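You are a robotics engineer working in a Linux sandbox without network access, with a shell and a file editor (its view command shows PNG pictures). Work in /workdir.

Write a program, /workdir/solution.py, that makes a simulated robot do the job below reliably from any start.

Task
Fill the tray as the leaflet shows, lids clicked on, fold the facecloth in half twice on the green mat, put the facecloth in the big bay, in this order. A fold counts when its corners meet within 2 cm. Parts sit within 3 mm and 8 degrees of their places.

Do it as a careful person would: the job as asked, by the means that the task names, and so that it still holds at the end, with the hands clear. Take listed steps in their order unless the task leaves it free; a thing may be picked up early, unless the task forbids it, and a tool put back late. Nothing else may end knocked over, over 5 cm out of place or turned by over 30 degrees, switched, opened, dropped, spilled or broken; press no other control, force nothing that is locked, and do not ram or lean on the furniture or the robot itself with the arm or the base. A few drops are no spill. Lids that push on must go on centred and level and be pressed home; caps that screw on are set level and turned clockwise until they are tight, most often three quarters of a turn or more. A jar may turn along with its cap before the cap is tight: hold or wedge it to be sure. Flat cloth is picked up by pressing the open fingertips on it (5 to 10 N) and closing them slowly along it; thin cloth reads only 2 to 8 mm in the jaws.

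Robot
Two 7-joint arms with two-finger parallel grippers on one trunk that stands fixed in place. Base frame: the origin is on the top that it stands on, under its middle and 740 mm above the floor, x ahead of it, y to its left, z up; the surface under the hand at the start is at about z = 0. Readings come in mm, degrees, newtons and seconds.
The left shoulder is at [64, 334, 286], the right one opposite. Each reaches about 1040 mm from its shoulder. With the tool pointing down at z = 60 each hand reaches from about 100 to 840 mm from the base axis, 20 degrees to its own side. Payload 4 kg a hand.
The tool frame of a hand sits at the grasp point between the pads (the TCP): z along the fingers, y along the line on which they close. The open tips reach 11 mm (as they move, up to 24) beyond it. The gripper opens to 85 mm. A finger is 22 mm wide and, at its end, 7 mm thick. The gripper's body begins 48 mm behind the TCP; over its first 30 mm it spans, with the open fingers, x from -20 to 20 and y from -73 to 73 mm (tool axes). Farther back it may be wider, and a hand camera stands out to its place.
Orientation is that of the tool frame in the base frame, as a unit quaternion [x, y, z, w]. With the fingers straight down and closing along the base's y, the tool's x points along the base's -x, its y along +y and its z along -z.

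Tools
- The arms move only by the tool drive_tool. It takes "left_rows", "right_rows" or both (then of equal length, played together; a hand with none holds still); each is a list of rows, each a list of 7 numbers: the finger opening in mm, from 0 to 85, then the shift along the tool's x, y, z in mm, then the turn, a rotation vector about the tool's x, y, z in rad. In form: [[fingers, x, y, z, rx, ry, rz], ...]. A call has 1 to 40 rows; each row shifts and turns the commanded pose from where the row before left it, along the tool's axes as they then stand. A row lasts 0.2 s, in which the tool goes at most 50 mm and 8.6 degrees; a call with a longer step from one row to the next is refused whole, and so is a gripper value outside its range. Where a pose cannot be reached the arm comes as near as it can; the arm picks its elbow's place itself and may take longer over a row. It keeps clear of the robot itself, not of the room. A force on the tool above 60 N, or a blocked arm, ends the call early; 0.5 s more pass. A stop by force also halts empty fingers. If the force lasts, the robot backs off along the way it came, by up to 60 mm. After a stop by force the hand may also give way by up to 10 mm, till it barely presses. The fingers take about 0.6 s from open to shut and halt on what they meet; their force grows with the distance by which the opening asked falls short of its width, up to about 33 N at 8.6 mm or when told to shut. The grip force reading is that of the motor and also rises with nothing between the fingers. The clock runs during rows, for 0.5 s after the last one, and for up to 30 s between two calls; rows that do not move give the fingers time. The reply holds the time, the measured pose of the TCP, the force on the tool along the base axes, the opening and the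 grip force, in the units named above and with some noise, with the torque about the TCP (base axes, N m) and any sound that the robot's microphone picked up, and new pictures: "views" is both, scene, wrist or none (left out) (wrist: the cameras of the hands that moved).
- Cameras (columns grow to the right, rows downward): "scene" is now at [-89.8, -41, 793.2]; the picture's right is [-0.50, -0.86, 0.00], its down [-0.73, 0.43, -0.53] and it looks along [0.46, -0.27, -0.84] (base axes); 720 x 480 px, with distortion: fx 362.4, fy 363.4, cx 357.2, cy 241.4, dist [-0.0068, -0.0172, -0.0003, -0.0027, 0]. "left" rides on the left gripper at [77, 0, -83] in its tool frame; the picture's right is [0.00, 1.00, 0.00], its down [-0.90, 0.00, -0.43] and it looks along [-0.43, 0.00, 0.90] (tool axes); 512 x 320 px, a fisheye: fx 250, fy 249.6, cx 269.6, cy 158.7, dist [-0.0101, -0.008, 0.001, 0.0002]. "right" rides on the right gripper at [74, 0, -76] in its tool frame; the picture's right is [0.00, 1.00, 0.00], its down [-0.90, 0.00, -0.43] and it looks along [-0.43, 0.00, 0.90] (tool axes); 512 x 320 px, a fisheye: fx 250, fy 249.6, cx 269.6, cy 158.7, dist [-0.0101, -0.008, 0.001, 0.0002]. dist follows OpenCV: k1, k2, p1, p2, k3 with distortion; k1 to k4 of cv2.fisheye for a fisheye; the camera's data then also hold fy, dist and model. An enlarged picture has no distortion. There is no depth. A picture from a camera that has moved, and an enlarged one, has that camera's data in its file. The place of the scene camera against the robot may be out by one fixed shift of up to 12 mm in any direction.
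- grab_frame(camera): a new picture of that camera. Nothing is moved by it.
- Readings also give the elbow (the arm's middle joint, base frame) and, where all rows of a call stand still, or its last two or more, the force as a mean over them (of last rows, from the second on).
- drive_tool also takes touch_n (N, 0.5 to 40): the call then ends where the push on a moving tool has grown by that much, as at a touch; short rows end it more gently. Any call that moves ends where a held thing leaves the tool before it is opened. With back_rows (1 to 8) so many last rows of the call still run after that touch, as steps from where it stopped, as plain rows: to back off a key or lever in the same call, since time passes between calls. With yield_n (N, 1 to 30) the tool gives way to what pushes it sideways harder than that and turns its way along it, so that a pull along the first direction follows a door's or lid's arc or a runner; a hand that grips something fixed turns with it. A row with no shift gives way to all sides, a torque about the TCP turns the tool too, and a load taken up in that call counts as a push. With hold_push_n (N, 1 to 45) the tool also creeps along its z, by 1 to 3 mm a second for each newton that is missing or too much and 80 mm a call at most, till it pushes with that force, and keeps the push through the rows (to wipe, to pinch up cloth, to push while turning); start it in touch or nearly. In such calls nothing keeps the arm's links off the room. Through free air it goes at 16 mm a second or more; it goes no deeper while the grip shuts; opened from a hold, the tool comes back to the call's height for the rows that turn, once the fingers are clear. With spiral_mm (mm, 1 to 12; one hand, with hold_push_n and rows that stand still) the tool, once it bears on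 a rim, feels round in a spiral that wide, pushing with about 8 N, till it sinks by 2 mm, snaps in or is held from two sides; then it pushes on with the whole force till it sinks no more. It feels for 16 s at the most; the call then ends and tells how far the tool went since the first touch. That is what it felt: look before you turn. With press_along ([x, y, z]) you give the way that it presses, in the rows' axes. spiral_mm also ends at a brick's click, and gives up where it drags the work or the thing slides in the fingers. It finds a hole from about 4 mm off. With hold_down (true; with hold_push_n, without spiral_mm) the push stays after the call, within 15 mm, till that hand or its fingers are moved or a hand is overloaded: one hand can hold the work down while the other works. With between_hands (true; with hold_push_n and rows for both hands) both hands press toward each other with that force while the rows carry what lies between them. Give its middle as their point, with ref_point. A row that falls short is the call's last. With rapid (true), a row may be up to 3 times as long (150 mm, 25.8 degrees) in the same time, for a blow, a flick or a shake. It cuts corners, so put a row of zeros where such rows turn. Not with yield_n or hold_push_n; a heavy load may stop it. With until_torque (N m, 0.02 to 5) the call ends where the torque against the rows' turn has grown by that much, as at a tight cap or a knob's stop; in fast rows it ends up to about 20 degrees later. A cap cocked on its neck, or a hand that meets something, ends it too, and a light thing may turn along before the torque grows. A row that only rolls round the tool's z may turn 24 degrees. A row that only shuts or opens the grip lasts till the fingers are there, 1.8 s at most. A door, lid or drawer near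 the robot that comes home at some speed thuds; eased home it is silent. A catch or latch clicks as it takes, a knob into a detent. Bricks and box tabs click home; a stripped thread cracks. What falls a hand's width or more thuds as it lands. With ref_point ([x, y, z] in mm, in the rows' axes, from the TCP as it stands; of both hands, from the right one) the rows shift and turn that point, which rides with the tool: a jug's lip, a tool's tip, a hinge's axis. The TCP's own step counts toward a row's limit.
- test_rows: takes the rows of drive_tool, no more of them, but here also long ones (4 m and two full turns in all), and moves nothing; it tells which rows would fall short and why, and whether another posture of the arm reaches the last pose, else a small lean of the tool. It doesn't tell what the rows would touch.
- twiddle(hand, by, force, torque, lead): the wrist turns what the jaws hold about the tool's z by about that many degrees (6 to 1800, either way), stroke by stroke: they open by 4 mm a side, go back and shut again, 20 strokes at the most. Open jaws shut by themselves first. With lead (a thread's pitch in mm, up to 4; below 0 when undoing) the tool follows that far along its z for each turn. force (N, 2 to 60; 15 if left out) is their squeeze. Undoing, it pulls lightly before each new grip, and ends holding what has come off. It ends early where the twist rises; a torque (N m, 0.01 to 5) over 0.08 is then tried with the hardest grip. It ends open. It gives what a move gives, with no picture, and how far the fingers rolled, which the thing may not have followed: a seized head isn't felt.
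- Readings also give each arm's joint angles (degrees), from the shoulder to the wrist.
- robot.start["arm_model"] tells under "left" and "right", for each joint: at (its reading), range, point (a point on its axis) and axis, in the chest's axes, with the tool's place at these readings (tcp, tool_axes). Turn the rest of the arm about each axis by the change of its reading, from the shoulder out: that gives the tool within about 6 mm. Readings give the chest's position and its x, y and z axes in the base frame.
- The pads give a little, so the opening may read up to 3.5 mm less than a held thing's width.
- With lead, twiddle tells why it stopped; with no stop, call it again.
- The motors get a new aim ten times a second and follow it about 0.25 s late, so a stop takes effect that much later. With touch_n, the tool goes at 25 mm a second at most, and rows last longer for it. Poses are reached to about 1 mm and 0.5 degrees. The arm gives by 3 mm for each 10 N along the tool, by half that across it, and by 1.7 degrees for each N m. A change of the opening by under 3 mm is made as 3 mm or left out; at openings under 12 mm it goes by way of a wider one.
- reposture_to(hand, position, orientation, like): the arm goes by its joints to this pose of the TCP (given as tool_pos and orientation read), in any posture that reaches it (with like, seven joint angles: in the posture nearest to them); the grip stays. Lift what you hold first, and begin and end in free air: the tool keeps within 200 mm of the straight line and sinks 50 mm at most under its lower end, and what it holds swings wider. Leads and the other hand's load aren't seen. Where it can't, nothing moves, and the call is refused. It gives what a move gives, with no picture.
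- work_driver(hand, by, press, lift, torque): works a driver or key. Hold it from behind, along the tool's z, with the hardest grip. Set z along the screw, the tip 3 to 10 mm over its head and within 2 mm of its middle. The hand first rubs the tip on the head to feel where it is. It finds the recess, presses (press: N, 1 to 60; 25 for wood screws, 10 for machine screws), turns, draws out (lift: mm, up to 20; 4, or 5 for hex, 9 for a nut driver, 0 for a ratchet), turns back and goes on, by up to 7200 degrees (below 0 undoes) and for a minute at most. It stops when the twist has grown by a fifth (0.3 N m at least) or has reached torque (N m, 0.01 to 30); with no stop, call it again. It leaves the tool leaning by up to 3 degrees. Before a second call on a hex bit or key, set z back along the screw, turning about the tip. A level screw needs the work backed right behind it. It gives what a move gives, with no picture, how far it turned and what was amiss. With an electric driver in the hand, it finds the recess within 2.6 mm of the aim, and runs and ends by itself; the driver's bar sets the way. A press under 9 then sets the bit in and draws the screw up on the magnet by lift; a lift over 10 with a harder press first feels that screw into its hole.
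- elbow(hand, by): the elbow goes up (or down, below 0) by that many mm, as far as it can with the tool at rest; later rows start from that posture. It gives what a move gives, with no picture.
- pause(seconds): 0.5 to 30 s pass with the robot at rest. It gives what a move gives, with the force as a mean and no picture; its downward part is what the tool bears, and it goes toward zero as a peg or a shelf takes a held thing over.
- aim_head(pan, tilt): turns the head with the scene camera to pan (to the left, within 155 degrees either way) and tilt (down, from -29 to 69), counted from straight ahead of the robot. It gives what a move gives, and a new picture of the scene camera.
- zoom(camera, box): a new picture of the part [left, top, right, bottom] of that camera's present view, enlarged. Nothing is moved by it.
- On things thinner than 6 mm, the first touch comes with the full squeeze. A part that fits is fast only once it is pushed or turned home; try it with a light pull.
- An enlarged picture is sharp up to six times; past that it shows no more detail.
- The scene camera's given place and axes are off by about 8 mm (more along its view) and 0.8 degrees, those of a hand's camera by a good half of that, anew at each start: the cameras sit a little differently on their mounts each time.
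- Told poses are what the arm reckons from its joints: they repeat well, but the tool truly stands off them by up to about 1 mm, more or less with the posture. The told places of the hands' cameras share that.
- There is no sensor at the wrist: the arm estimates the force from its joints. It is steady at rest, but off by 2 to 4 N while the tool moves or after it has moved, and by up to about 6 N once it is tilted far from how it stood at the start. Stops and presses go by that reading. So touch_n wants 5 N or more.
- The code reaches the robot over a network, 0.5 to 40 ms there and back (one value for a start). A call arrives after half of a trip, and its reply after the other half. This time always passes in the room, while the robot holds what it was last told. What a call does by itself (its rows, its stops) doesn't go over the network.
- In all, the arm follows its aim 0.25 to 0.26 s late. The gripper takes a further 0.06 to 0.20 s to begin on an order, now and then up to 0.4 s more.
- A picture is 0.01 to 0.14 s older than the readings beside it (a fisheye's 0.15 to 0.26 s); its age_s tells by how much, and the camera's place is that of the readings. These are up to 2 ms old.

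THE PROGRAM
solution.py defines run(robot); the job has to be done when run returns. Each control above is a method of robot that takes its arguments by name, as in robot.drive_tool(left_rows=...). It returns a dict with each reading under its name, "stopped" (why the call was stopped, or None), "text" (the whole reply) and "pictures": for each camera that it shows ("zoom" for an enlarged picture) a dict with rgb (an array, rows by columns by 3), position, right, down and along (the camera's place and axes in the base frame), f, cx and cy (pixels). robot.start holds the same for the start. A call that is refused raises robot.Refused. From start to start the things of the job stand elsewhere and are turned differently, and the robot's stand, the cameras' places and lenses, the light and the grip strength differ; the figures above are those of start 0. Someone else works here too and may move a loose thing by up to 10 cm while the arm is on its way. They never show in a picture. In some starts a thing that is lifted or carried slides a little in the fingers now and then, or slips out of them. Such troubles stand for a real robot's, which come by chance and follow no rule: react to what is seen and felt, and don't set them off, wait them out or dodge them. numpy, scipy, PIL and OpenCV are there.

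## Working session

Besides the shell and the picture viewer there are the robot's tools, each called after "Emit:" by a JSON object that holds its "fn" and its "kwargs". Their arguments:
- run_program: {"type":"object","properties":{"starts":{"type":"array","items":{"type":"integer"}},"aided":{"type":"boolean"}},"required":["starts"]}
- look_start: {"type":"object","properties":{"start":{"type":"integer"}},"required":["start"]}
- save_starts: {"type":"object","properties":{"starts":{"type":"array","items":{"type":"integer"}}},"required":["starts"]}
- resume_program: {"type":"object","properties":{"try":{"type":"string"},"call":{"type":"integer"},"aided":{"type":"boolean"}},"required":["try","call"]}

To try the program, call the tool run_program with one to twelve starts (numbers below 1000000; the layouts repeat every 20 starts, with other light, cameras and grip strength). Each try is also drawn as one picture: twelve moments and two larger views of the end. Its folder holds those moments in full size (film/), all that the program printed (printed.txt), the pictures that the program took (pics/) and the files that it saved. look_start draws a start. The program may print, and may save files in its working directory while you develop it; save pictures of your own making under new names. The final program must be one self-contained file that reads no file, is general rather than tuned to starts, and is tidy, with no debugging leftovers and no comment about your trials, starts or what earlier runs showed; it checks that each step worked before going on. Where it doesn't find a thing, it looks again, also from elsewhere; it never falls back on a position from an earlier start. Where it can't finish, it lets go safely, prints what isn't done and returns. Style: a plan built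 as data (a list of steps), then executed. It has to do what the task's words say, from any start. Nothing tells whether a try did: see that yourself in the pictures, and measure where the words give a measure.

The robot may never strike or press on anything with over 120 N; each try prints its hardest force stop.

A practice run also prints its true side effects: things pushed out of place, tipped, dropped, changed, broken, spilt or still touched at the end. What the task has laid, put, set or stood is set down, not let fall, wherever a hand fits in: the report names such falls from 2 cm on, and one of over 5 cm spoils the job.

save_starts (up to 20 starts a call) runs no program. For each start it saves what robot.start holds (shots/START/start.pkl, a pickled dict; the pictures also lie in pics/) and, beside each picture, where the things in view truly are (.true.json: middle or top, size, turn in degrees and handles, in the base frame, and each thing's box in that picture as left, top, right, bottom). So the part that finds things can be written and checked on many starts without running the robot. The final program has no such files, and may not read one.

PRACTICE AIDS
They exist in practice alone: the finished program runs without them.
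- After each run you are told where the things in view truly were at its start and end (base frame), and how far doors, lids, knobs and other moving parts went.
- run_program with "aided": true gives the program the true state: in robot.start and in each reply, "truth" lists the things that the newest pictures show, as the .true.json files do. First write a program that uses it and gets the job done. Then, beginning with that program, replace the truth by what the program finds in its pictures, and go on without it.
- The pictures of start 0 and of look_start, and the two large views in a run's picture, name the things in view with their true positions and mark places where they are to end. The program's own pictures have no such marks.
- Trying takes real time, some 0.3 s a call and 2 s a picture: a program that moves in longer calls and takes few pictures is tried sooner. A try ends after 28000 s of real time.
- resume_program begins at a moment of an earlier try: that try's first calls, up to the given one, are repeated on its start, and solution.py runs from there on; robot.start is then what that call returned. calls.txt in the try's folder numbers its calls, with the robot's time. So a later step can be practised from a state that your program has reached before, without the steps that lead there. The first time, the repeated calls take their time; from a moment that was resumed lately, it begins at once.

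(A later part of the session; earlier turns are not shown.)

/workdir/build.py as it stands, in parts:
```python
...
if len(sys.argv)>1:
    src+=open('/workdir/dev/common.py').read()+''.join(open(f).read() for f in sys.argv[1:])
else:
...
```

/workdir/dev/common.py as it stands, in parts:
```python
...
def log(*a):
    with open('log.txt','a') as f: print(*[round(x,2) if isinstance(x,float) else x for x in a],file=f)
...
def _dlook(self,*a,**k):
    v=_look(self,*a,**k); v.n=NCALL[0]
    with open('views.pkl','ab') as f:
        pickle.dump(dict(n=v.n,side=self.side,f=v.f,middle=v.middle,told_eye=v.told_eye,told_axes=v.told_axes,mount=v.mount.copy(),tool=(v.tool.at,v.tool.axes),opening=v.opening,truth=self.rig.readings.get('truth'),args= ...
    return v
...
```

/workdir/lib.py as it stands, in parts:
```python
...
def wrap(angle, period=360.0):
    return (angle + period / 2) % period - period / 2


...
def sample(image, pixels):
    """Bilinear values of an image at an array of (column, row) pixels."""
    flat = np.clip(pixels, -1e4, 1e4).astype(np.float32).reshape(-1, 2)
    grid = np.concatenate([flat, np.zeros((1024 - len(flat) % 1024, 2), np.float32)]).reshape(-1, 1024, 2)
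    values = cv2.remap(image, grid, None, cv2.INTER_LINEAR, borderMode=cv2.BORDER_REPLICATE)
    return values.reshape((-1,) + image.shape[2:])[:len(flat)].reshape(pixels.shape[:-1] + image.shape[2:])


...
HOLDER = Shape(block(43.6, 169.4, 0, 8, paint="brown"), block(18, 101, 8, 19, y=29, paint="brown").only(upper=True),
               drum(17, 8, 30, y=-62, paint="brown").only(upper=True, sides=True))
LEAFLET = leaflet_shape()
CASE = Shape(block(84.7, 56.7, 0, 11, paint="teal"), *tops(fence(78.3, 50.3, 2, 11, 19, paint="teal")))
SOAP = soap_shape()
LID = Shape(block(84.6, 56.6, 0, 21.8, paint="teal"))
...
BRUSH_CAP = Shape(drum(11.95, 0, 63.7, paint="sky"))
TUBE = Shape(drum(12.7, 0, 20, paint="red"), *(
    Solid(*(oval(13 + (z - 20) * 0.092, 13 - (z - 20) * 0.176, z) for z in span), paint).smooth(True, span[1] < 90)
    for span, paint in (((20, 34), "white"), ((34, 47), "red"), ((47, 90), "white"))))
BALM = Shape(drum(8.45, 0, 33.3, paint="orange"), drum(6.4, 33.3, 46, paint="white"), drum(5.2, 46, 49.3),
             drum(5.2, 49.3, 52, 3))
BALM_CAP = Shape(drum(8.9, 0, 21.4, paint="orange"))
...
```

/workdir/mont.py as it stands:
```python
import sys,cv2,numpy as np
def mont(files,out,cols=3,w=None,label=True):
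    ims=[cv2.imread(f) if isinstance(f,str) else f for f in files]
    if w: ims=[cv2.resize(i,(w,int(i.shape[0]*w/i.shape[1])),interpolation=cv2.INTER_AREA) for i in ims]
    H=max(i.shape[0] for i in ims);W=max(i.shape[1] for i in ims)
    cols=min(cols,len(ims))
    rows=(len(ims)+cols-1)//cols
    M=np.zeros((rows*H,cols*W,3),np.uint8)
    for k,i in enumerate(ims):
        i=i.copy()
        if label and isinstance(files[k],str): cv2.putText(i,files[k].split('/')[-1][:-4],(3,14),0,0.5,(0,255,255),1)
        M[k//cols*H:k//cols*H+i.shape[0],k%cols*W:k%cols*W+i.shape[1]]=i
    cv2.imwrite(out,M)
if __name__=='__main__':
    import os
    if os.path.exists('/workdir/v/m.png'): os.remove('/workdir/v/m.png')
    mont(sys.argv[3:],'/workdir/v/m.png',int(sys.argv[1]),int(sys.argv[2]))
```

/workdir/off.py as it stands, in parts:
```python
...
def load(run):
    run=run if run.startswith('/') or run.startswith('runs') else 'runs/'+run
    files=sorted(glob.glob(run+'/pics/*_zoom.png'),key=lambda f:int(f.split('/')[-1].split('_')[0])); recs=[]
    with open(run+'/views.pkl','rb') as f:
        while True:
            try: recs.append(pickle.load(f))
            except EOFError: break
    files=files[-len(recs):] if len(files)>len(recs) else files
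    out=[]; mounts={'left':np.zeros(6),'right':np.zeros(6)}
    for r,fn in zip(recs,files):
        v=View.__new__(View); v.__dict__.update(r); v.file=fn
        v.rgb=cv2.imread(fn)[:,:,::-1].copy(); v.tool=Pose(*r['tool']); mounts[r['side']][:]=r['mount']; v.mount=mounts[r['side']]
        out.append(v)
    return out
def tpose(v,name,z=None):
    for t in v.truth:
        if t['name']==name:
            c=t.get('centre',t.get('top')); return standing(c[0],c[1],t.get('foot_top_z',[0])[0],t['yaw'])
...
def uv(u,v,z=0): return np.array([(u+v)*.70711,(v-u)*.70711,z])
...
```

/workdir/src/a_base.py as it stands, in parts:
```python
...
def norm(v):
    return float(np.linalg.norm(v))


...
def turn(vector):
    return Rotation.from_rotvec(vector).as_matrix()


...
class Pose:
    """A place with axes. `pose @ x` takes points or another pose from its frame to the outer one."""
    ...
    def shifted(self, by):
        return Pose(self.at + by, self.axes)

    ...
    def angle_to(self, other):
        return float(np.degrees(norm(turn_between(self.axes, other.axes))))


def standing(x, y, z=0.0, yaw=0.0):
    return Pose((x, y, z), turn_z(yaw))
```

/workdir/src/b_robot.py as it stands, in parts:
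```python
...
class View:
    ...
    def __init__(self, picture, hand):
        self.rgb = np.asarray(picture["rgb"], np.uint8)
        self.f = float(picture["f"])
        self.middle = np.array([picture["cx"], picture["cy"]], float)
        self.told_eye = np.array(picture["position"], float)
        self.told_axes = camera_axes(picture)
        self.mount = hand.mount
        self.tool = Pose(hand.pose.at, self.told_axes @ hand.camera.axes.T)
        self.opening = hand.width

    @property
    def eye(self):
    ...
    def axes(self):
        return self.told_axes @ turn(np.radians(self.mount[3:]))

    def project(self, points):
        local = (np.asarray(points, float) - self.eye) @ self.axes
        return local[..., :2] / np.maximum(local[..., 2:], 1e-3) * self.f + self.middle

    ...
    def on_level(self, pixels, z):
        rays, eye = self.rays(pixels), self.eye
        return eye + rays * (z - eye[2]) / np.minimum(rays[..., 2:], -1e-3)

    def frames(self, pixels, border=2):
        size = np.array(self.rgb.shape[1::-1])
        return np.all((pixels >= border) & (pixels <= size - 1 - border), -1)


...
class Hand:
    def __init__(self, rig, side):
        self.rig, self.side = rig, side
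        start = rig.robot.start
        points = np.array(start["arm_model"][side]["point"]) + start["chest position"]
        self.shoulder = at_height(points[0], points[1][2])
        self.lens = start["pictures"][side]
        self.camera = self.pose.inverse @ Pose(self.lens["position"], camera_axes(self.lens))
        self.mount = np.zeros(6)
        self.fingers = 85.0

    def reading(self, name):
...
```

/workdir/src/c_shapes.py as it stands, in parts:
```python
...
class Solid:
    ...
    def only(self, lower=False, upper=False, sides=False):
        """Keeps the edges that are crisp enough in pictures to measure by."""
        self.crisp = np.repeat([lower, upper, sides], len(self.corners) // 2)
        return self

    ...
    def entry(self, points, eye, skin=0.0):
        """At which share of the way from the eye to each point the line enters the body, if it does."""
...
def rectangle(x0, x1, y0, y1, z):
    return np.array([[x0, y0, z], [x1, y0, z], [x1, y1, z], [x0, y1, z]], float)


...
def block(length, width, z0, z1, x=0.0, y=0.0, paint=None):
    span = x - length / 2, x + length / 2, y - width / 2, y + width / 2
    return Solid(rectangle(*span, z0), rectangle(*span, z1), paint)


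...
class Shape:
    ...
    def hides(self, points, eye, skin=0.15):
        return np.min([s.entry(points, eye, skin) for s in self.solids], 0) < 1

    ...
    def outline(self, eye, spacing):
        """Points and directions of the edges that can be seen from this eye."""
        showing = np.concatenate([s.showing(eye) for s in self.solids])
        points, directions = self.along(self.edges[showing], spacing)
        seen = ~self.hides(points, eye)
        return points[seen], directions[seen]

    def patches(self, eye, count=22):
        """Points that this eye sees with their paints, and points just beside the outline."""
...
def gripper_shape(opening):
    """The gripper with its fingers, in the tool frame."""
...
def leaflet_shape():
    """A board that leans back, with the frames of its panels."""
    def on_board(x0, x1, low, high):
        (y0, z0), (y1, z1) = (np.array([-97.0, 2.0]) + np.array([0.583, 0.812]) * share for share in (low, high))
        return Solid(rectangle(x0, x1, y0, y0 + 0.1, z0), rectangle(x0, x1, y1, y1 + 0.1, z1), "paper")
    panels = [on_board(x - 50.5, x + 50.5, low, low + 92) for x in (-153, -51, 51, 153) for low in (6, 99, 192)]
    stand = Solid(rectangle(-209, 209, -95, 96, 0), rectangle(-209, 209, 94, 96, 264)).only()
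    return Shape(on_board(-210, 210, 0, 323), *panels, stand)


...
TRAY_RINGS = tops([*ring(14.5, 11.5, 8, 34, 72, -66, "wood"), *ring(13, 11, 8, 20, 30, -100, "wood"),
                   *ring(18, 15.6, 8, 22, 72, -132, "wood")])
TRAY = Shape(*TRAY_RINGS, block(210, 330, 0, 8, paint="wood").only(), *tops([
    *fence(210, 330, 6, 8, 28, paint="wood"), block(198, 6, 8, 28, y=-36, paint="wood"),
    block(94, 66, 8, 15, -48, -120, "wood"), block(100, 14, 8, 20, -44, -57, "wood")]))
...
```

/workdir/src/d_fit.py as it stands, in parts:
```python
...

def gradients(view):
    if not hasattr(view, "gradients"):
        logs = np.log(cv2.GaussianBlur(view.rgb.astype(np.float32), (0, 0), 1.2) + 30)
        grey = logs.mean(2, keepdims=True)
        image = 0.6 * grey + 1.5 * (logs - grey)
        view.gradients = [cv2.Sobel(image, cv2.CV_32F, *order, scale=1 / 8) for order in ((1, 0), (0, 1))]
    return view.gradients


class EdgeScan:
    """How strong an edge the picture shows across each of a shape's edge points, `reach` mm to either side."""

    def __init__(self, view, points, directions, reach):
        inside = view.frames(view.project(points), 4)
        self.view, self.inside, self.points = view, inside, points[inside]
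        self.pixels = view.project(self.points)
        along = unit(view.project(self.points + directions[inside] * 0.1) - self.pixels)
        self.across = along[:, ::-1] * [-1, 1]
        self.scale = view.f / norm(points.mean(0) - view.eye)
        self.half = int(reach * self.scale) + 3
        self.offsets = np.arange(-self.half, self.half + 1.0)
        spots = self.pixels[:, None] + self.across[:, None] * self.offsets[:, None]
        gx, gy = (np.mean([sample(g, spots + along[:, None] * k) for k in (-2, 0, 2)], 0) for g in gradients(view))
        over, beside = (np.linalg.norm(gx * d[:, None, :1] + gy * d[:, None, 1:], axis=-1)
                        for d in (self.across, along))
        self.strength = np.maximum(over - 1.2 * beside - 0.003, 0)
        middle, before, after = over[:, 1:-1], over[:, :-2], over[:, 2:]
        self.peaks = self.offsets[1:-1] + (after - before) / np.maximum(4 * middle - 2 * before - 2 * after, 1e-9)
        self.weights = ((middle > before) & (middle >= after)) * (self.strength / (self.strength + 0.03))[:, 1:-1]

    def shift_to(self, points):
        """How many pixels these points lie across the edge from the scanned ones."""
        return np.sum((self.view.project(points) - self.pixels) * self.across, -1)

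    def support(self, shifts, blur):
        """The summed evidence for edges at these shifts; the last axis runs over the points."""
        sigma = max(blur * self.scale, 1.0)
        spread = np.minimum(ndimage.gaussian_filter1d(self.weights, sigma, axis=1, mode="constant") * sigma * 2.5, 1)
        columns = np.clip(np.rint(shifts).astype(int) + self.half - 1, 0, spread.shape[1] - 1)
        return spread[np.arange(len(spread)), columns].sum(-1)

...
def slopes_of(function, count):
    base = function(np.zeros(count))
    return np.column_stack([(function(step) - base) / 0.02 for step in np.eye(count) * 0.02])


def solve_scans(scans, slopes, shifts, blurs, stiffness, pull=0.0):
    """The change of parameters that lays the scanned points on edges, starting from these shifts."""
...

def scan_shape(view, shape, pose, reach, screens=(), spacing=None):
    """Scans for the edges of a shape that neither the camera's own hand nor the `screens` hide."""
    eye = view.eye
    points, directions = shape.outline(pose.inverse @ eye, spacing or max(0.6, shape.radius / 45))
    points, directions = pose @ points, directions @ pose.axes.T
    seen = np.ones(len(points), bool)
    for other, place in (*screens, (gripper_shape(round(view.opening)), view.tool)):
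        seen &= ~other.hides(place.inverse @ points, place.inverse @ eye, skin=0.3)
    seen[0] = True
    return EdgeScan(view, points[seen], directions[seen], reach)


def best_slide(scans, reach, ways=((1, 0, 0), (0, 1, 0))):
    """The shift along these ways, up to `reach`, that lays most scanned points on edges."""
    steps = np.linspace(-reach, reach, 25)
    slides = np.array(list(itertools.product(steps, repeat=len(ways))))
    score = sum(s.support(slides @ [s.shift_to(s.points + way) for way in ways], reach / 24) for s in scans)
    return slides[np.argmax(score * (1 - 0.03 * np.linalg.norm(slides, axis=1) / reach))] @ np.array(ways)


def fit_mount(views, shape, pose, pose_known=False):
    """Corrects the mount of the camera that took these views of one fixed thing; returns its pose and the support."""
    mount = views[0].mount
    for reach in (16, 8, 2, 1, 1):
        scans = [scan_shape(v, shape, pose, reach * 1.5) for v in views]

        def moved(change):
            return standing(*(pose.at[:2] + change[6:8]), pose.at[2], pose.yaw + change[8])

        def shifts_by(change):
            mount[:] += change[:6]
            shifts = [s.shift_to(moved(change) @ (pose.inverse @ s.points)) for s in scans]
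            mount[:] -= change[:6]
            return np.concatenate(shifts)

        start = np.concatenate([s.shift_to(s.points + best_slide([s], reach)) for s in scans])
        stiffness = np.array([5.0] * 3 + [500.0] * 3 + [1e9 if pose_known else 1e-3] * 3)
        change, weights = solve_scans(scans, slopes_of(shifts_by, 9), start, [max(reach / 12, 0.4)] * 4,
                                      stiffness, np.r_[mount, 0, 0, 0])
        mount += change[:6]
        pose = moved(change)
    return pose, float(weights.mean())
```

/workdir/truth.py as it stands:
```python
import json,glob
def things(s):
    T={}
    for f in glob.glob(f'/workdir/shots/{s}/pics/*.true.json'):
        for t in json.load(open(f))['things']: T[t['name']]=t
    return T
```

```bash
cd /workdir && python3 - <<'E'
s=open('src/c_shapes.py').read()
s=s.replace("np.array([-97.0, 2.0]) + np.array([0.583, 0.812])","np.array([-96.0, 12.0]) + np.array([0.53, 0.848])")
s=s.replace("on_board(x - 50.5, x + 50.5, low, low + 92) for x in (-153, -51, 51, 153) for low in (6, 99, 192)","on_board(x - 49, x + 49, low, low + 80) for x in (-150, -50, 50, 150) for low in (11, 93, 175)")
s=s.replace("rectangle(-209, 209, -95, 96, 0), rectangle(-209, 209, 94, 96, 264)","rectangle(-209, 209, -102, 96, 0), rectangle(-209, 209, 62, 66, 264)").replace("on_board(-210, 210, 0, 323)","on_board(-210, 210, 0, 297)")
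s+='''MAT = Shape(block(380, 360, -0.1, 0, paint="mat").only(upper=True))


@dataclass(frozen=True)
class Thing:
    """`period` is the turn in degrees after which it looks the same; 0 for what is round."""
    name: str
    shape: Shape
    paint: str
    period: int
'''
open('src/c_shapes.py','w').write(s)
s=open('src/a_base.py').read()
s=s.replace('''        self.mount = hand.mount
''','''        self.mount, self.table_tint = hand.mount, hand.table_tint
''').replace('''        self.opening = hand.width
''','''        self.opening = hand.width
        self.memo = {}
''')
s+='''

def per_view(function):
    """Works a picture's derived map out only once."""
    @functools.wraps(function)
    def remembered(view, *arguments):
        if (function, arguments) not in view.memo:
            view.memo[function, arguments] = function(view, *arguments)
        return view.memo[function, arguments]
    return remembered


def tints(rgb):
    """Logs of red over green, of green over blue and of the brightness."""
    logs = np.log(cv2.GaussianBlur(rgb.astype(np.float32), (0, 0), 1) + 6)
    return np.dstack([logs[..., 0] - logs[..., 1], logs[..., 1] - logs[..., 2], logs.max(2)])


def usual_tint(rgb):
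    """A first guess of the table's tint: the middle of the brighter half of a picture."""
    values = tints(np.asarray(rgb)).reshape(-1, 3)
    return np.median(values[values[:, 2] > np.median(values[:, 2])], 0)


# Each paint against the table: its palest tint, its deepest tint, a tolerance, and its range of brightness.
PAINTS = {
    "wood": ((0.14, 0.19), (0.25, 0.37), 0.06, (-1.3, 1.0)),
    "brown": ((0.14, 0.08), (0.32, 0.26), 0.05, (-2.0, -0.2)),
    "horn": ((0.22, 0.10), (0.45, 0.32), 0.07, (-3.0, -0.7)),
    "teal": ((-0.3, 0.02), (-0.9, 0.09), 0.08, (-1.2, 1.0)),
    "mat": ((-0.26, -0.02), (-0.34, -0.02), 0.06, (-2.0, -0.4)),
    "cream": ((0.02, 0.05), (0.04, 0.10), 0.03, (0.0, 1.0)),
    "blue": ((-0.22, -0.33), (-0.7, -0.8), 0.09, (-1.6, 0.6)),
    "sky": ((-0.15, -0.17), (-0.3, -0.33), 0.05, (-0.9, 1.0)),
    "orange": ((0.21, 0.42), (0.4, 1.3), 0.07, (-0.8, 1.0)),
    "red": ((0.35, 0.0), (1.2, 0.0), 0.1, (-1.2, 1.0)),
    "white": ((-0.01, -0.04), (-0.02, -0.1), 0.05, (-0.6, 1.0)),
    "paper": ((-0.02, -0.1), (0.08, 0.08), 0.06, (-0.3, 1.0)),
    "": ((0.0, 0.0), (0.1, 0.1), 0.1, (-3.0, 1.0)),
}


@per_view
def tint_map(view):
    return tints(view.rgb) - view.table_tint.astype(np.float32)


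@per_view
def paint_map(view, paint):
    """For each pixel, from 0 to 1, how much it looks like this paint."""
    pale, deep, tolerance, brightness = (np.float32(value) for value in PAINTS[paint])
    tint, light = tint_map(view)[..., :2] - pale, tint_map(view)[..., 2]
    share = np.clip(tint @ (deep - pale) / np.sum((deep - pale) ** 2), 0, 1)
    miss = np.sum((tint - share[..., None] * (deep - pale)) ** 2, -1) / tolerance ** 2
    return np.exp(-0.5 * (miss + ((light - np.clip(light, *brightness)) / 0.35) ** 2))
'''
open('src/a_base.py','w').write(s)
s=open('src/b_robot.py').read()
s=s.replace('''        self.mount = np.zeros(6)
''','''        self.mount = np.zeros(6)
        self.table_tint = usual_tint(self.lens["rgb"])
''')
open('src/b_robot.py','w').write(s)
s=open('src/d_fit.py').read()
a=s.index("def gradients"); b=s.index("class EdgeScan")
s=s[:a]+'''@per_view
def gradients(view):
    logs = np.log(cv2.GaussianBlur(view.rgb.astype(np.float32), (0, 0), 1.2) + 30)
    grey = logs.mean(2, keepdims=True)
    image = 0.6 * grey + 1.5 * (logs - grey)
    return [cv2.Sobel(image, cv2.CV_32F, *order, scale=1 / 8) for order in ((1, 0), (0, 1))]


def edge_evidence(over, beside):
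    """From 0 to 1, given how steeply the picture changes across a line and along it."""
    strength = np.maximum(over - 1.2 * beside - 0.003, 0)
    return strength / (strength + 0.02)


@per_view
def edge_maps(view, blur):
    """For eight directions of an edge, the evidence for one within about `blur` pixels."""
    gx, gy = gradients(view)
    steep = [np.linalg.norm(gx * float(np.cos(a)) + gy * float(np.sin(a)), axis=-1) for a in np.arange(8) * np.pi / 8]
    disc = cv2.getStructuringElement(cv2.MORPH_ELLIPSE, (blur // 2 * 2 + 1,) * 2)
    return np.array([cv2.GaussianBlur(cv2.dilate(edge_evidence(steep[k - 4], steep[k]), disc), (0, 0), blur / 2)
                     for k in range(8)], np.float16)


def silhouette(view, shape, pose, grow=0):
    mask = np.zeros(view.rgb.shape[:2], np.uint8)
    for solid in shape.solids:
        corners = pose @ solid.corners
        corners = corners[(corners - view.eye) @ view.axes[:, 2] > 3]
        if len(corners) > 2:
            cv2.fillConvexPoly(mask, cv2.convexHull(np.clip(view.project(corners), -2e4, 2e4).astype(np.int32)), 1)
    return cv2.dilate(mask, np.ones((2 * grow + 1,) * 2)) > 0


@per_view
def open_pixels(view):
    """Where the camera's own fingers are not in the way."""
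    clear = ~silhouette(view, gripper_shape(round(view.opening)), view.tool, 3)
    clear[[0, -1]] = clear[:, [0, -1]] = False
    return clear


def tally(view, maps, points, layers=0):
    """For each row of points, the mean of the maps where the view shows them and the share that it shows."""
    pixels = np.clip(view.project(points) + 0.5, 0, np.array(view.rgb.shape[1::-1]) - 1).astype(int)
    seen = open_pixels(view)[pixels[..., 1], pixels[..., 0]]
    return np.array([(maps[layers, pixels[..., 1], pixels[..., 0]] * seen).mean(-1, float), seen.mean(-1)])


def unscreened(view, points, screens):
    seen = np.ones(len(points), bool)
    for shape, pose in screens:
        seen &= ~shape.hides(pose.inverse @ points, pose.inverse @ view.eye, skin=0.3)
    seen[0] = True
    return seen


def match(views, thing, pose, slides=np.zeros((1, 3)), tolerance=0.8, screens=()):
    """From 0 to 1, how well edges and colours show the thing at this pose, for each of the slides."""
    shape, totals = thing.shape, np.zeros((3, 2, len(slides)))
    for view in views:
        middle = pose @ shape.middle
        if not view.frames(view.project(middle + slides), -100).any():
            continue
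        eye = pose.inverse @ (view.eye - slides.mean(0))
        points, directions = shape.outline(eye, max(shape.radius / 25, tolerance * 2))
        along = view.project(pose @ (points + directions)) - view.project(pose @ points)
        bins = np.rint(np.arctan2(along[:, 1], along[:, 0]) * 8 / np.pi).astype(int) % 8
        blur = int(np.clip(1.5 ** round(np.log(tolerance * view.f / norm(middle - view.eye)) / np.log(1.5)), 2, 25))
        seen = unscreened(view, pose @ points, screens)
        totals[0] += tally(view, edge_maps(view, blur), pose @ points[seen] + slides[:, None], bins[seen])
        inside, paints, beside = shape.patches(eye, 15 if len(slides) > 1 else 31)
        seen = unscreened(view, pose @ inside, screens)
        for paint in set(paints[seen]):
            chosen = seen & (paints == paint)
            totals[1] += (tally(view, paint_map(view, paint)[None], pose @ inside[chosen] + slides[:, None])
                          * chosen.sum() / seen.sum())
        totals[2] += tally(view, paint_map(view, thing.paint)[None], pose @ beside + slides[:, None])
    edges, colour, spill = totals[:, 0] / (totals[:, 1] + 0.1)
    return np.sqrt(edges * colour * (1 - 0.6 * spill))


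def grid(reach, step):
    steps = np.arange(-(reach // step), reach // step + 1) * step
    return np.array([(x, y, 0.0) for x in steps for y in steps])


def search(views, thing, middle, reach, rests=(Pose(),)):
    """Likely poses of a thing that rests in one of these ways within `reach` of a point, the best first."""
    radius = thing.shape.radius
    step = float(np.clip(radius / 13, 2.5, 9))
    tile = min(max(60, radius), reach)
    found = []
    for corner, rest in itertools.product(grid(reach + 0.9 * tile, 2 * tile), rests):
        slides = grid(tile, step)
        body = middle + corner + rest @ (0.6 * thing.shape.cloud[::len(thing.shape.cloud) // 12]
                                         + 0.4 * thing.shape.middle)
        colour, seen = sum(tally(v, paint_map(v, thing.paint)[None], body + slides[:, None]) for v in views)
        slides = slides[colour / (seen + 0.3) > 0.15]
        period = thing.period if rest.tilt < 1 or rest.tilt > 179 else 360
        for yaw in np.arange(0, max(period, 1), np.degrees(1.8 * step / radius)) if len(slides) else ():
            pose = standing(*(middle + corner), yaw) @ rest
            scores = match(views, thing, pose, slides, step)
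            found.append((scores.max(), pose.shifted(slides[scores.argmax()])))
    distinct = []
    for _, pose in sorted(found, key=lambda entry: -entry[0]):
        if all(norm(pose.at - other.at) > 4 * step or pose.angle_to(other) > 40 for other in distinct):
            distinct.append(pose)
            yield pose


'''+s[b:]
s=s.replace('''        self.strength = np.maximum(over - 1.2 * beside - 0.003, 0)
''','').replace("(self.strength / (self.strength + 0.03))[:, 1:-1]","edge_evidence(over, beside)[:, 1:-1]")
a=s.index("    eye = view.eye\n    points, directions = shape.outline(pose.inverse @ eye, spacing or"); b=s.index("    return EdgeScan(view, points[seen]")
s=s[:a]+'''    points, directions = shape.outline(pose.inverse @ view.eye, max(0.6, shape.radius / 50))
    points, directions = pose @ points, directions @ pose.axes.T
    seen = unscreened(view, points, (*screens, (gripper_shape(round(view.opening)), view.tool)))
'''+s[b:]
s=s.replace("reach, screens=(), spacing=None)","reach, screens=())")
a=s.index("def fit_mount")
s=s[:a]+'''ON_TABLE = (20, 20, 0.01, 0.01, 0.01, 20)
LOOSE = (20, 20, 1.0, 2.0, 2.0, 20)


def refine(views, shape, pose, reach, play=ON_TABLE, screens=(), frame=None):
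    """Lays a shape's edges on the pictures'. `play` is how far it may go along and about the frame's axes."""
    frame = frame or Pose(pose @ shape.middle)
    ways = frame.axes.T[np.argsort(play[:3])[1:]]
    total = np.zeros(6)

    def moved(change):
        return frame @ Pose(change[:3], turn(np.radians(change[3:]))) @ frame.inverse @ pose

    for span in (reach, max(reach / 2.5, 1), max(reach / 6, 0.8)):
        now = moved(total)
        scans = [s for s in (scan_shape(v, shape, now, span * 1.8, screens) for v in views) if len(s.points) > 5]
        if not scans:
            break
        slopes = slopes_of(lambda change: np.concatenate(
            [s.shift_to(moved(total + change) @ (now.inverse @ s.points)) for s in scans]), 6)
        slide = best_slide(scans, span, ways)
        start = np.concatenate([s.shift_to(s.points + slide) for s in scans])
        blurs = np.maximum(span * np.array([0.4, 0.3, 0.25, 0.2, 0.2]), 0.3)
        total += solve_scans(scans, slopes, start, blurs, 8 / np.square(play), total)[0]
    return moved(total)


def fit_mount(views, shape, pose, reaches, pose_known=False):
    """Corrects the mount of the camera that took these views of one fixed thing; returns its pose and the support."""
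    mount = views[0].mount
    for reach in reaches:
'''+s[s.index("        scans = [scan_shape(v, shape, pose, reach * 1.5) for v in views]"):]
open('src/d_fit.py','w').write(s)
s=open('off.py').read()
s=s.replace("        out.append(v)","        v.memo={}\n        if 'table_tint' not in r: v.table_tint=TT.setdefault(r['side'],usual_tint(cv2.imread(run+f'/pics/000_{r[\"side\"]}.png')[:,:,::-1]))\n        out.append(v)").replace("    out=[];","    TT={}; out=[];")
open('off.py','w').write(s)
s=open('dev/common.py').read()
s=s.replace("mount=v.mount.copy(),","mount=v.mount.copy(),table_tint=v.table_tint.copy(),")
open('dev/common.py','w').write(s)
E
python3 build.py; cat > t1.py <<'E'
from off import *
M={}
for s in [1,2,5,8,9,14]:
    V=load(f'006_start{s}'); t=time.time()
    tr=Thing('tray',TRAY,'wood',360)
    c=list(itertools.islice(search(V[:1],tr,V[0].on_level(V[0].middle,0),250),3))
    print(s,V[0].table_tint,[(p.at,round(p.yaw),match(V[:1],tr,p,tolerance=9)) for p in c],round(time.time()-t,1))
    p=refine(V[:1],TRAY,c[0],12)
    vs=[v for v in V if v.tag=='tray']
    p1,q1=fit_mount(vs,Shape(*TRAY_RINGS),p,(18,8,3))
    p2,q2=fit_mount(vs,TRAY,p1,(2,1,1))
    print('   ',p.at,round(p.yaw,1),round(q1,2),p2.at,round(p2.yaw,2),round(q2,2),vs[0].mount,round(time.time()-t,1))
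    M[s]=vs[0].mount.copy()
print(pickle.load(open('mounts.pkl','rb')))
pickle.dump(M,open('mounts.pkl','wb'))
E
python3 t1.py
```

```text
1 [-0.01  0.12  5.19] [(array([ 407.56, -494.23,   -0.  ]), -48, array([0.7])), (array([ 407.56, -485.23,   -0.  ]), 137, array([0.61])), (array([ 416.56, -404.23,   -0.  ]), -138, array([0.5]))] 3.2
    [ 407.04 -489.75    0.  ] -46.4 0.54 [ 398.21 -484.55    0.  ] -44.77 0.72 [-0.76  3.57  8.26 -0.22 -0.1  -0.02] 3.6
2 [0.05 0.17 5.1 ] [(array([ 406.72, -484.74,    0.  ]), -48, array([0.73])), (array([ 406.72, -484.74,    0.  ]), 132, array([0.6])), (array([ 511.35, -403.74,    0.  ]), 128, array([0.49]))] 3.0
    [ 405.2  -485.63    0.  ] -46.7 0.62 [ 399.26 -483.96    0.  ] -44.93 0.72 [-2.16  2.68  3.2   0.21  0.23  0.15] 3.4
5 [0.04 0.16 5.3 ] [(array([ 404.64, -486.28,    0.  ]), -43, array([0.73])), (array([ 404.64, -486.28,    0.  ]), 137, array([0.6])), (array([ 404.64, -405.28,    0.  ]), -133, array([0.48]))] 3.5
    [ 401.04 -490.88   -0.  ] -44.7 0.58 [ 398.03 -484.53   -0.  ] -44.55 0.68 [-1.19  4.54  1.83 -0.06 -0.32 -0.13] 3.9
8 [0.   0.13 5.05] [(array([ 399.05, -476.67,    0.  ]), -43, array([0.74])), (array([ 399.05, -476.67,    0.  ]), 137, array([0.59])), (array([ 399.05, -395.67,    0.  ]), -133, array([0.48]))] 3.2
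    [ 400.67 -479.17   -0.  ] -44.9 0.57 [ 400.16 -483.95   -0.  ] -44.72 0.67 [ 5.79 -0.11 -2.09  0.25 -0.16 -0.18] 3.7
9 [-0.    0.09  5.27] [(array([ 399.96, -478.75,    0.  ]), -43, array([0.74])), (array([ 399.96, -478.75,    0.  ]), 137, array([0.6])), (array([ 399.96, -397.75,    0.  ]), -133, array([0.49]))] 3.5
    [ 396.76 -480.8    -0.  ] -44.9 0.59 [ 399.7  -484.79   -0.  ] -44.77 0.7 [ 2.38 -3.96 -3.07  0.01 -0.09 -0.09] 3.9
14 [0.09 0.18 5.15] [(array([ 406.76, -494.15,    0.  ]), -43, array([0.75])), (array([ 406.76, -494.15,    0.  ]), 137, array([0.61])), (array([ 511.39, -413.15,    0.  ]), 128, array([0.48]))] 3.1
    [ 404.05 -493.56   -0.  ] -44.7 0.55 [ 399.06 -482.64   -0.  ] -44.59 0.66 [-3.11  4.29  2.13 -0.55 -0.51 -0.21] 3.5
{1: array([-1.38,  4.33,  0.76, -0.19,  0.23,  0.12]), 2: array([-2.15,  2.64,  3.26,  0.22,  0.22,  0.14]), 5: array([-1.22,  4.53,  1.95, -0.04, -0.31, -0.12]), 8: array([ 5.7 , -0.12, -1.98,  0.26, -0.14, -0.17]), 9: array([ 2.28, -3.96, -2.95,  0.03, -0.07, -0.07]), 14: array([-3.11,  4.3 ,  2.25, -0.52, -0.5 , -0.21])}
```

```bash
cd /workdir && cat > t6.py <<'E'
from off import *
M=pickle.load(open('mounts.pkl','rb'))
TH=[Thing('brush holder',HOLDER,'brown',360),Thing('soap case',CASE,'teal',180),Thing('soap case lid',LID,'teal',180),Thing('soap bar',SOAP,'cream',180),Thing('toothbrush cap',BRUSH_CAP,'sky',0),Thing('toothpaste tube',TUBE,'red',180),Thing('balm stick',BALM,'orange',0),Thing('balm cap',BALM_CAP,'orange',0),Thing('wash set leaflet',LEAFLET,'paper',360)]
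from truth import things
for s in [1,2,5,8,9,14]:
    V=load(f'006_start{s}'); V[0].mount[:]=M[s]; V=V[:4]; print(s)
    for th in TH:
        t=time.time(); tt=things(s).get(th.name); T=standing(*tt['centre'][:2],0,tt['yaw']) if tt else tpose(V[2],th.name); out=[]
        lf='leaf' in th.name
        for p in itertools.islice(search(V,th,uv(600,300) if lf else uv(870,-40),250),5):
            p=refine(V,th.shape,p,9 if lf else 4); sc=match(V,th,p,tolerance=4 if lf else 1)[0]
            out.append(f'{sc:.2f}({norm(p.at-T.at):.0f},{abs(wrap(p.yaw-T.yaw,th.period or 1e-3)):.0f})')
        print('  ',th.name.ljust(16),*out,round(time.time()-t,1))
E
python3 t6.py
```

```text
1
   brush holder     0.61(2,0) 0.57(2,180) 0.43(38,171) 0.39(360,96) 0.36(362,90) 2.9
   soap case        0.76(1,2) 0.62(349,48) 0.61(3,12) 0.48(337,42) 0.43(21,90) 2.5
   soap case lid    0.75(2,0) 0.71(353,49) 0.54(22,89) 0.52(351,32) 0.44(359,42) 1.4
   soap bar         0.70(2,1) 0.43(19,89) 0.38(16,75) 0.36(2,52) 0.31(13,41) 22.5
   toothbrush cap   0.75(2,0) 0.30(283,0) 0.74(2,0) 0.23(14,0) 0.4
   toothpaste tube  0.68(2,1) 0.68(1,4) 0.53(1,44) 0.50(1,66) 0.17(226,28) 0.5
   balm stick       0.59(1,0) 0.45(174,0) 0.25(407,0) 0.27(281,0) 0.27(425,0) 0.7
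   balm cap         0.80(1,0) 0.45(175,0) 0.35(241,0) 0.32(392,0) 0.29(233,0) 0.4
   wash set leaflet 0.39(315,83) 0.22(306,100) 0.00(288,96) 0.00(168,109) 0.00(312,104) 14.1
2
   brush holder     0.61(1,0) 0.51(3,177) 0.39(297,90) 0.39(296,93) 0.33(279,73) 3.0
   soap case        0.74(4,0) 0.58(179,1) 0.50(168,89) 0.48(20,87) 0.43(23,87) 3.3
   soap case lid    0.81(1,0) 0.69(178,1) 0.52(20,90) 0.48(164,88) 0.43(174,88) 1.8
   soap bar         0.65(1,0) 0.36(517,5) 0.37(18,88) 0.33(16,78) 0.33(343,89) 16.1
   toothbrush cap   0.79(1,0) 0.13(281,0) 0.2
   toothpaste tube  0.65(1,2) 0.54(1,74) 0.65(1,2) 0.14(105,53) 0.14(106,74) 0.5
   balm stick       0.63(1,0) 0.46(246,0) 0.41(298,0) 0.23(465,0) 0.23(299,0) 0.6
   balm cap         0.74(1,0) 0.47(245,0) 0.35(300,0) 0.32(94,0) 0.32(309,0) 0.4
   wash set leaflet 0.00(148,94) 0.40(96,175) 0.30(124,84) 0.00(123,82) 0.40(56,164) 12.9
5
   brush holder     0.62(1,0) 0.58(1,180) 0.44(58,180) 0.39(61,1) 0.37(304,93) 2.5
   soap case        0.77(2,2) 0.57(242,75) 0.50(226,15) 0.45(17,89) 0.41(20,78) 2.9
   soap case lid    0.79(2,0) 0.71(236,75) 0.52(21,90) 0.43(241,15) 0.38(249,6) 1.8
   soap bar         0.59(3,4) 0.44(17,79) 0.38(11,19) 0.34(15,69) 0.33(270,87) 14.9
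   toothbrush cap   0.75(1,0) 0.13(29,0) 0.2
   toothpaste tube  0.30(13,63) 0.31(13,40) 0.36(12,2) 0.23(115,82) 0.24(113,88) 0.5
   balm stick       0.57(1,0) 0.42(167,0) 0.29(275,0) 0.27(413,0) 0.25(416,0) 0.6
   balm cap         0.69(0,0) 0.46(170,0) 0.33(127,0) 0.30(293,0) 0.24(116,0) 0.4
   wash set leaflet 0.29(285,73) 0.00(139,88) 0.00(188,42) 0.00(300,79) 0.00(261,63) 13.7
8
   brush holder     0.62(1,0) 0.58(1,179) 0.36(37,161) 0.33(38,23) 0.38(302,90) 3.0
   soap case        0.75(4,0) 0.57(144,33) 0.49(159,55) 0.49(125,57) 0.43(155,57) 3.5
   soap case lid    0.80(1,0) 0.64(137,33) 0.50(19,88) 0.52(19,90) 0.42(132,58) 2.0
   soap bar         0.63(1,0) 0.41(205,11) 0.40(297,78) 0.38(317,73) 0.38(19,90) 25.5
   toothbrush cap   0.79(1,0) 0.11(459,0) 0.3
   toothpaste tube  0.56(1,0) 0.51(1,34) 0.51(1,27) 0.19(100,13) 0.23(191,42) 0.8
   balm stick       0.58(1,0) 0.47(280,0) 0.27(205,0) 0.24(150,0) 0.24(281,0) 0.7
   balm cap         0.80(2,0) 0.47(281,0) 0.33(294,0) 0.33(394,0) 0.31(422,0) 0.5
   wash set leaflet 0.28(167,90) 0.34(100,70) 0.23(108,179) 0.34(51,160) 0.41(116,177) 14.8
9
   brush holder     0.55(6,2) 0.56(1,180) 0.42(59,180) 0.38(302,93) 0.38(61,2) 2.7
   soap case        0.75(3,0) 0.57(290,11) 0.48(18,90) 0.46(292,78) 0.40(29,0) 3.3
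   soap case lid    0.77(1,0) 0.68(288,10) 0.50(20,90) 0.47(290,79) 0.48(20,90) 1.7
   soap bar         0.62(1,0) 0.55(4,0) 0.42(20,90) 0.37(437,6) 0.37(14,89) 29.2
   toothbrush cap   0.77(0,0) 0.22(106,0) 0.3
   toothpaste tube  0.50(8,3) 0.28(19,54) 0.27(17,58) 0.16(264,43) 0.14(277,35) 0.5
   balm stick       0.51(2,0) 0.43(250,0) 0.29(208,0) 0.27(372,0) 0.28(215,0) 0.8
   balm cap         0.71(1,0) 0.52(252,0) 0.32(127,0) 0.26(270,0) 0.30(149,0) 0.5
   wash set leaflet 0.37(205,48) 0.41(7,1) 0.00(175,46) 0.00(215,66) 0.36(311,77) 14.8
14
   brush holder     0.57(2,1) 0.55(1,180) 0.36(353,95) 0.36(357,87) 0.34(63,160) 3.0
   soap case        0.80(3,0) 0.78(3,2) 0.62(208,20) 0.50(17,90) 0.46(214,67) 2.9
   soap case lid    0.75(204,21) 0.76(1,1) 0.59(209,29) 0.47(213,69) 0.46(20,89) 1.7
   soap bar         0.63(1,0) 0.63(1,2) 0.39(357,27) 0.35(20,90) 0.34(20,90) 20.3
   toothbrush cap   0.76(1,0) 0.22(323,0) 0.09(340,0) 0.3
   toothpaste tube  0.30(12,88) 0.47(7,4) 0.30(13,39) 0.19(260,1) 0.19(248,9) 0.4
   balm stick       0.55(1,0) 0.44(154,0) 0.29(231,0) 0.26(335,0) 0.25(387,0) 0.7
   balm cap         0.72(1,0) 0.45(154,0) 0.34(83,0) 0.32(248,0) 0.28(222,0) 0.5
   wash set leaflet 0.40(4,0) 0.39(232,81) 0.00(108,112) 0.00(256,96) 0.38(175,93) 14.4
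```

```bash
cd /workdir && cat > t7.py <<'E'
from off import *
M=pickle.load(open('mounts.pkl','rb'))
O=[]
for s in [1,2,5,8,9,14]:
    V=load(f'006_start{s}'); V[0].mount[:]=M[s]
    vs=[v for v in V if v.tag=='soap case']
    for v in vs:
        p=refine([v],CASE,tpose(v,'soap case'),2); O.append((v,p))
def sweep(name,f,rs):
    res=[]
    zs=np.arange(-1,23,.25)
    for z in zs:
        pr=[]
        for v,T in O:
            for sg in (1,-1):
                P=f(rs,z)*[sg,sg,1]
                pr.append(np.abs(np.gradient(sample(np.log(v.rgb[:,:,1].astype(np.float32)+30),v.project(T@P)).mean(0),rs))**.5)
        res.append(np.mean(pr,0))
    a=np.array(res); mx=(a==ndimage.maximum_filter(a,(9,9)))
    idx=sorted(zip(*np.nonzero(mx)),key=lambda i:-a[i])[:7]
    print(name,[(round(float(rs[j]),2),float(zs[i]),round(float(a[i,j]),2)) for i,j in idx])
def lx(y0,y1): return lambda rs,z: np.dstack(np.meshgrid(rs,np.linspace(y0,y1,8))+(np.full((8,len(rs)),z),))
def ly(x0,x1): return lambda rs,z: np.dstack(np.meshgrid(rs,np.linspace(x0,x1,8))[::-1]+(np.full((8,len(rs)),z),))
sweep('x',lx(-15,15),np.arange(32,46,.1)); sweep('y',ly(-25,25),np.arange(18,32,.1))
v=O[2][0]; a=v.rgb[10:230,200:480,::-1]; b=O[3][0].rgb[20:240,70:350,::-1]
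c=load('009_start5')[5].rgb[420:512,0:170,::-1]
mont([a,b,c],'v/m.png',3,660)
E
python3 t7.py
```

```text
x [(35.9, 17.75, 0.73), (39.1, 19.0, 0.66), (37.2, 19.0, 0.57), (37.9, 14.5, 0.55), (38.5, 17.0, 0.51), (39.9, 14.5, 0.43), (35.7, 4.75, 0.43)]
y [(21.9, 17.75, 0.66), (25.1, 19.0, 0.65), (23.2, 19.0, 0.59), (24.4, 16.75, 0.45), (23.3, 14.75, 0.45), (22.0, 4.0, 0.42), (25.1, 11.5, 0.42)]
```

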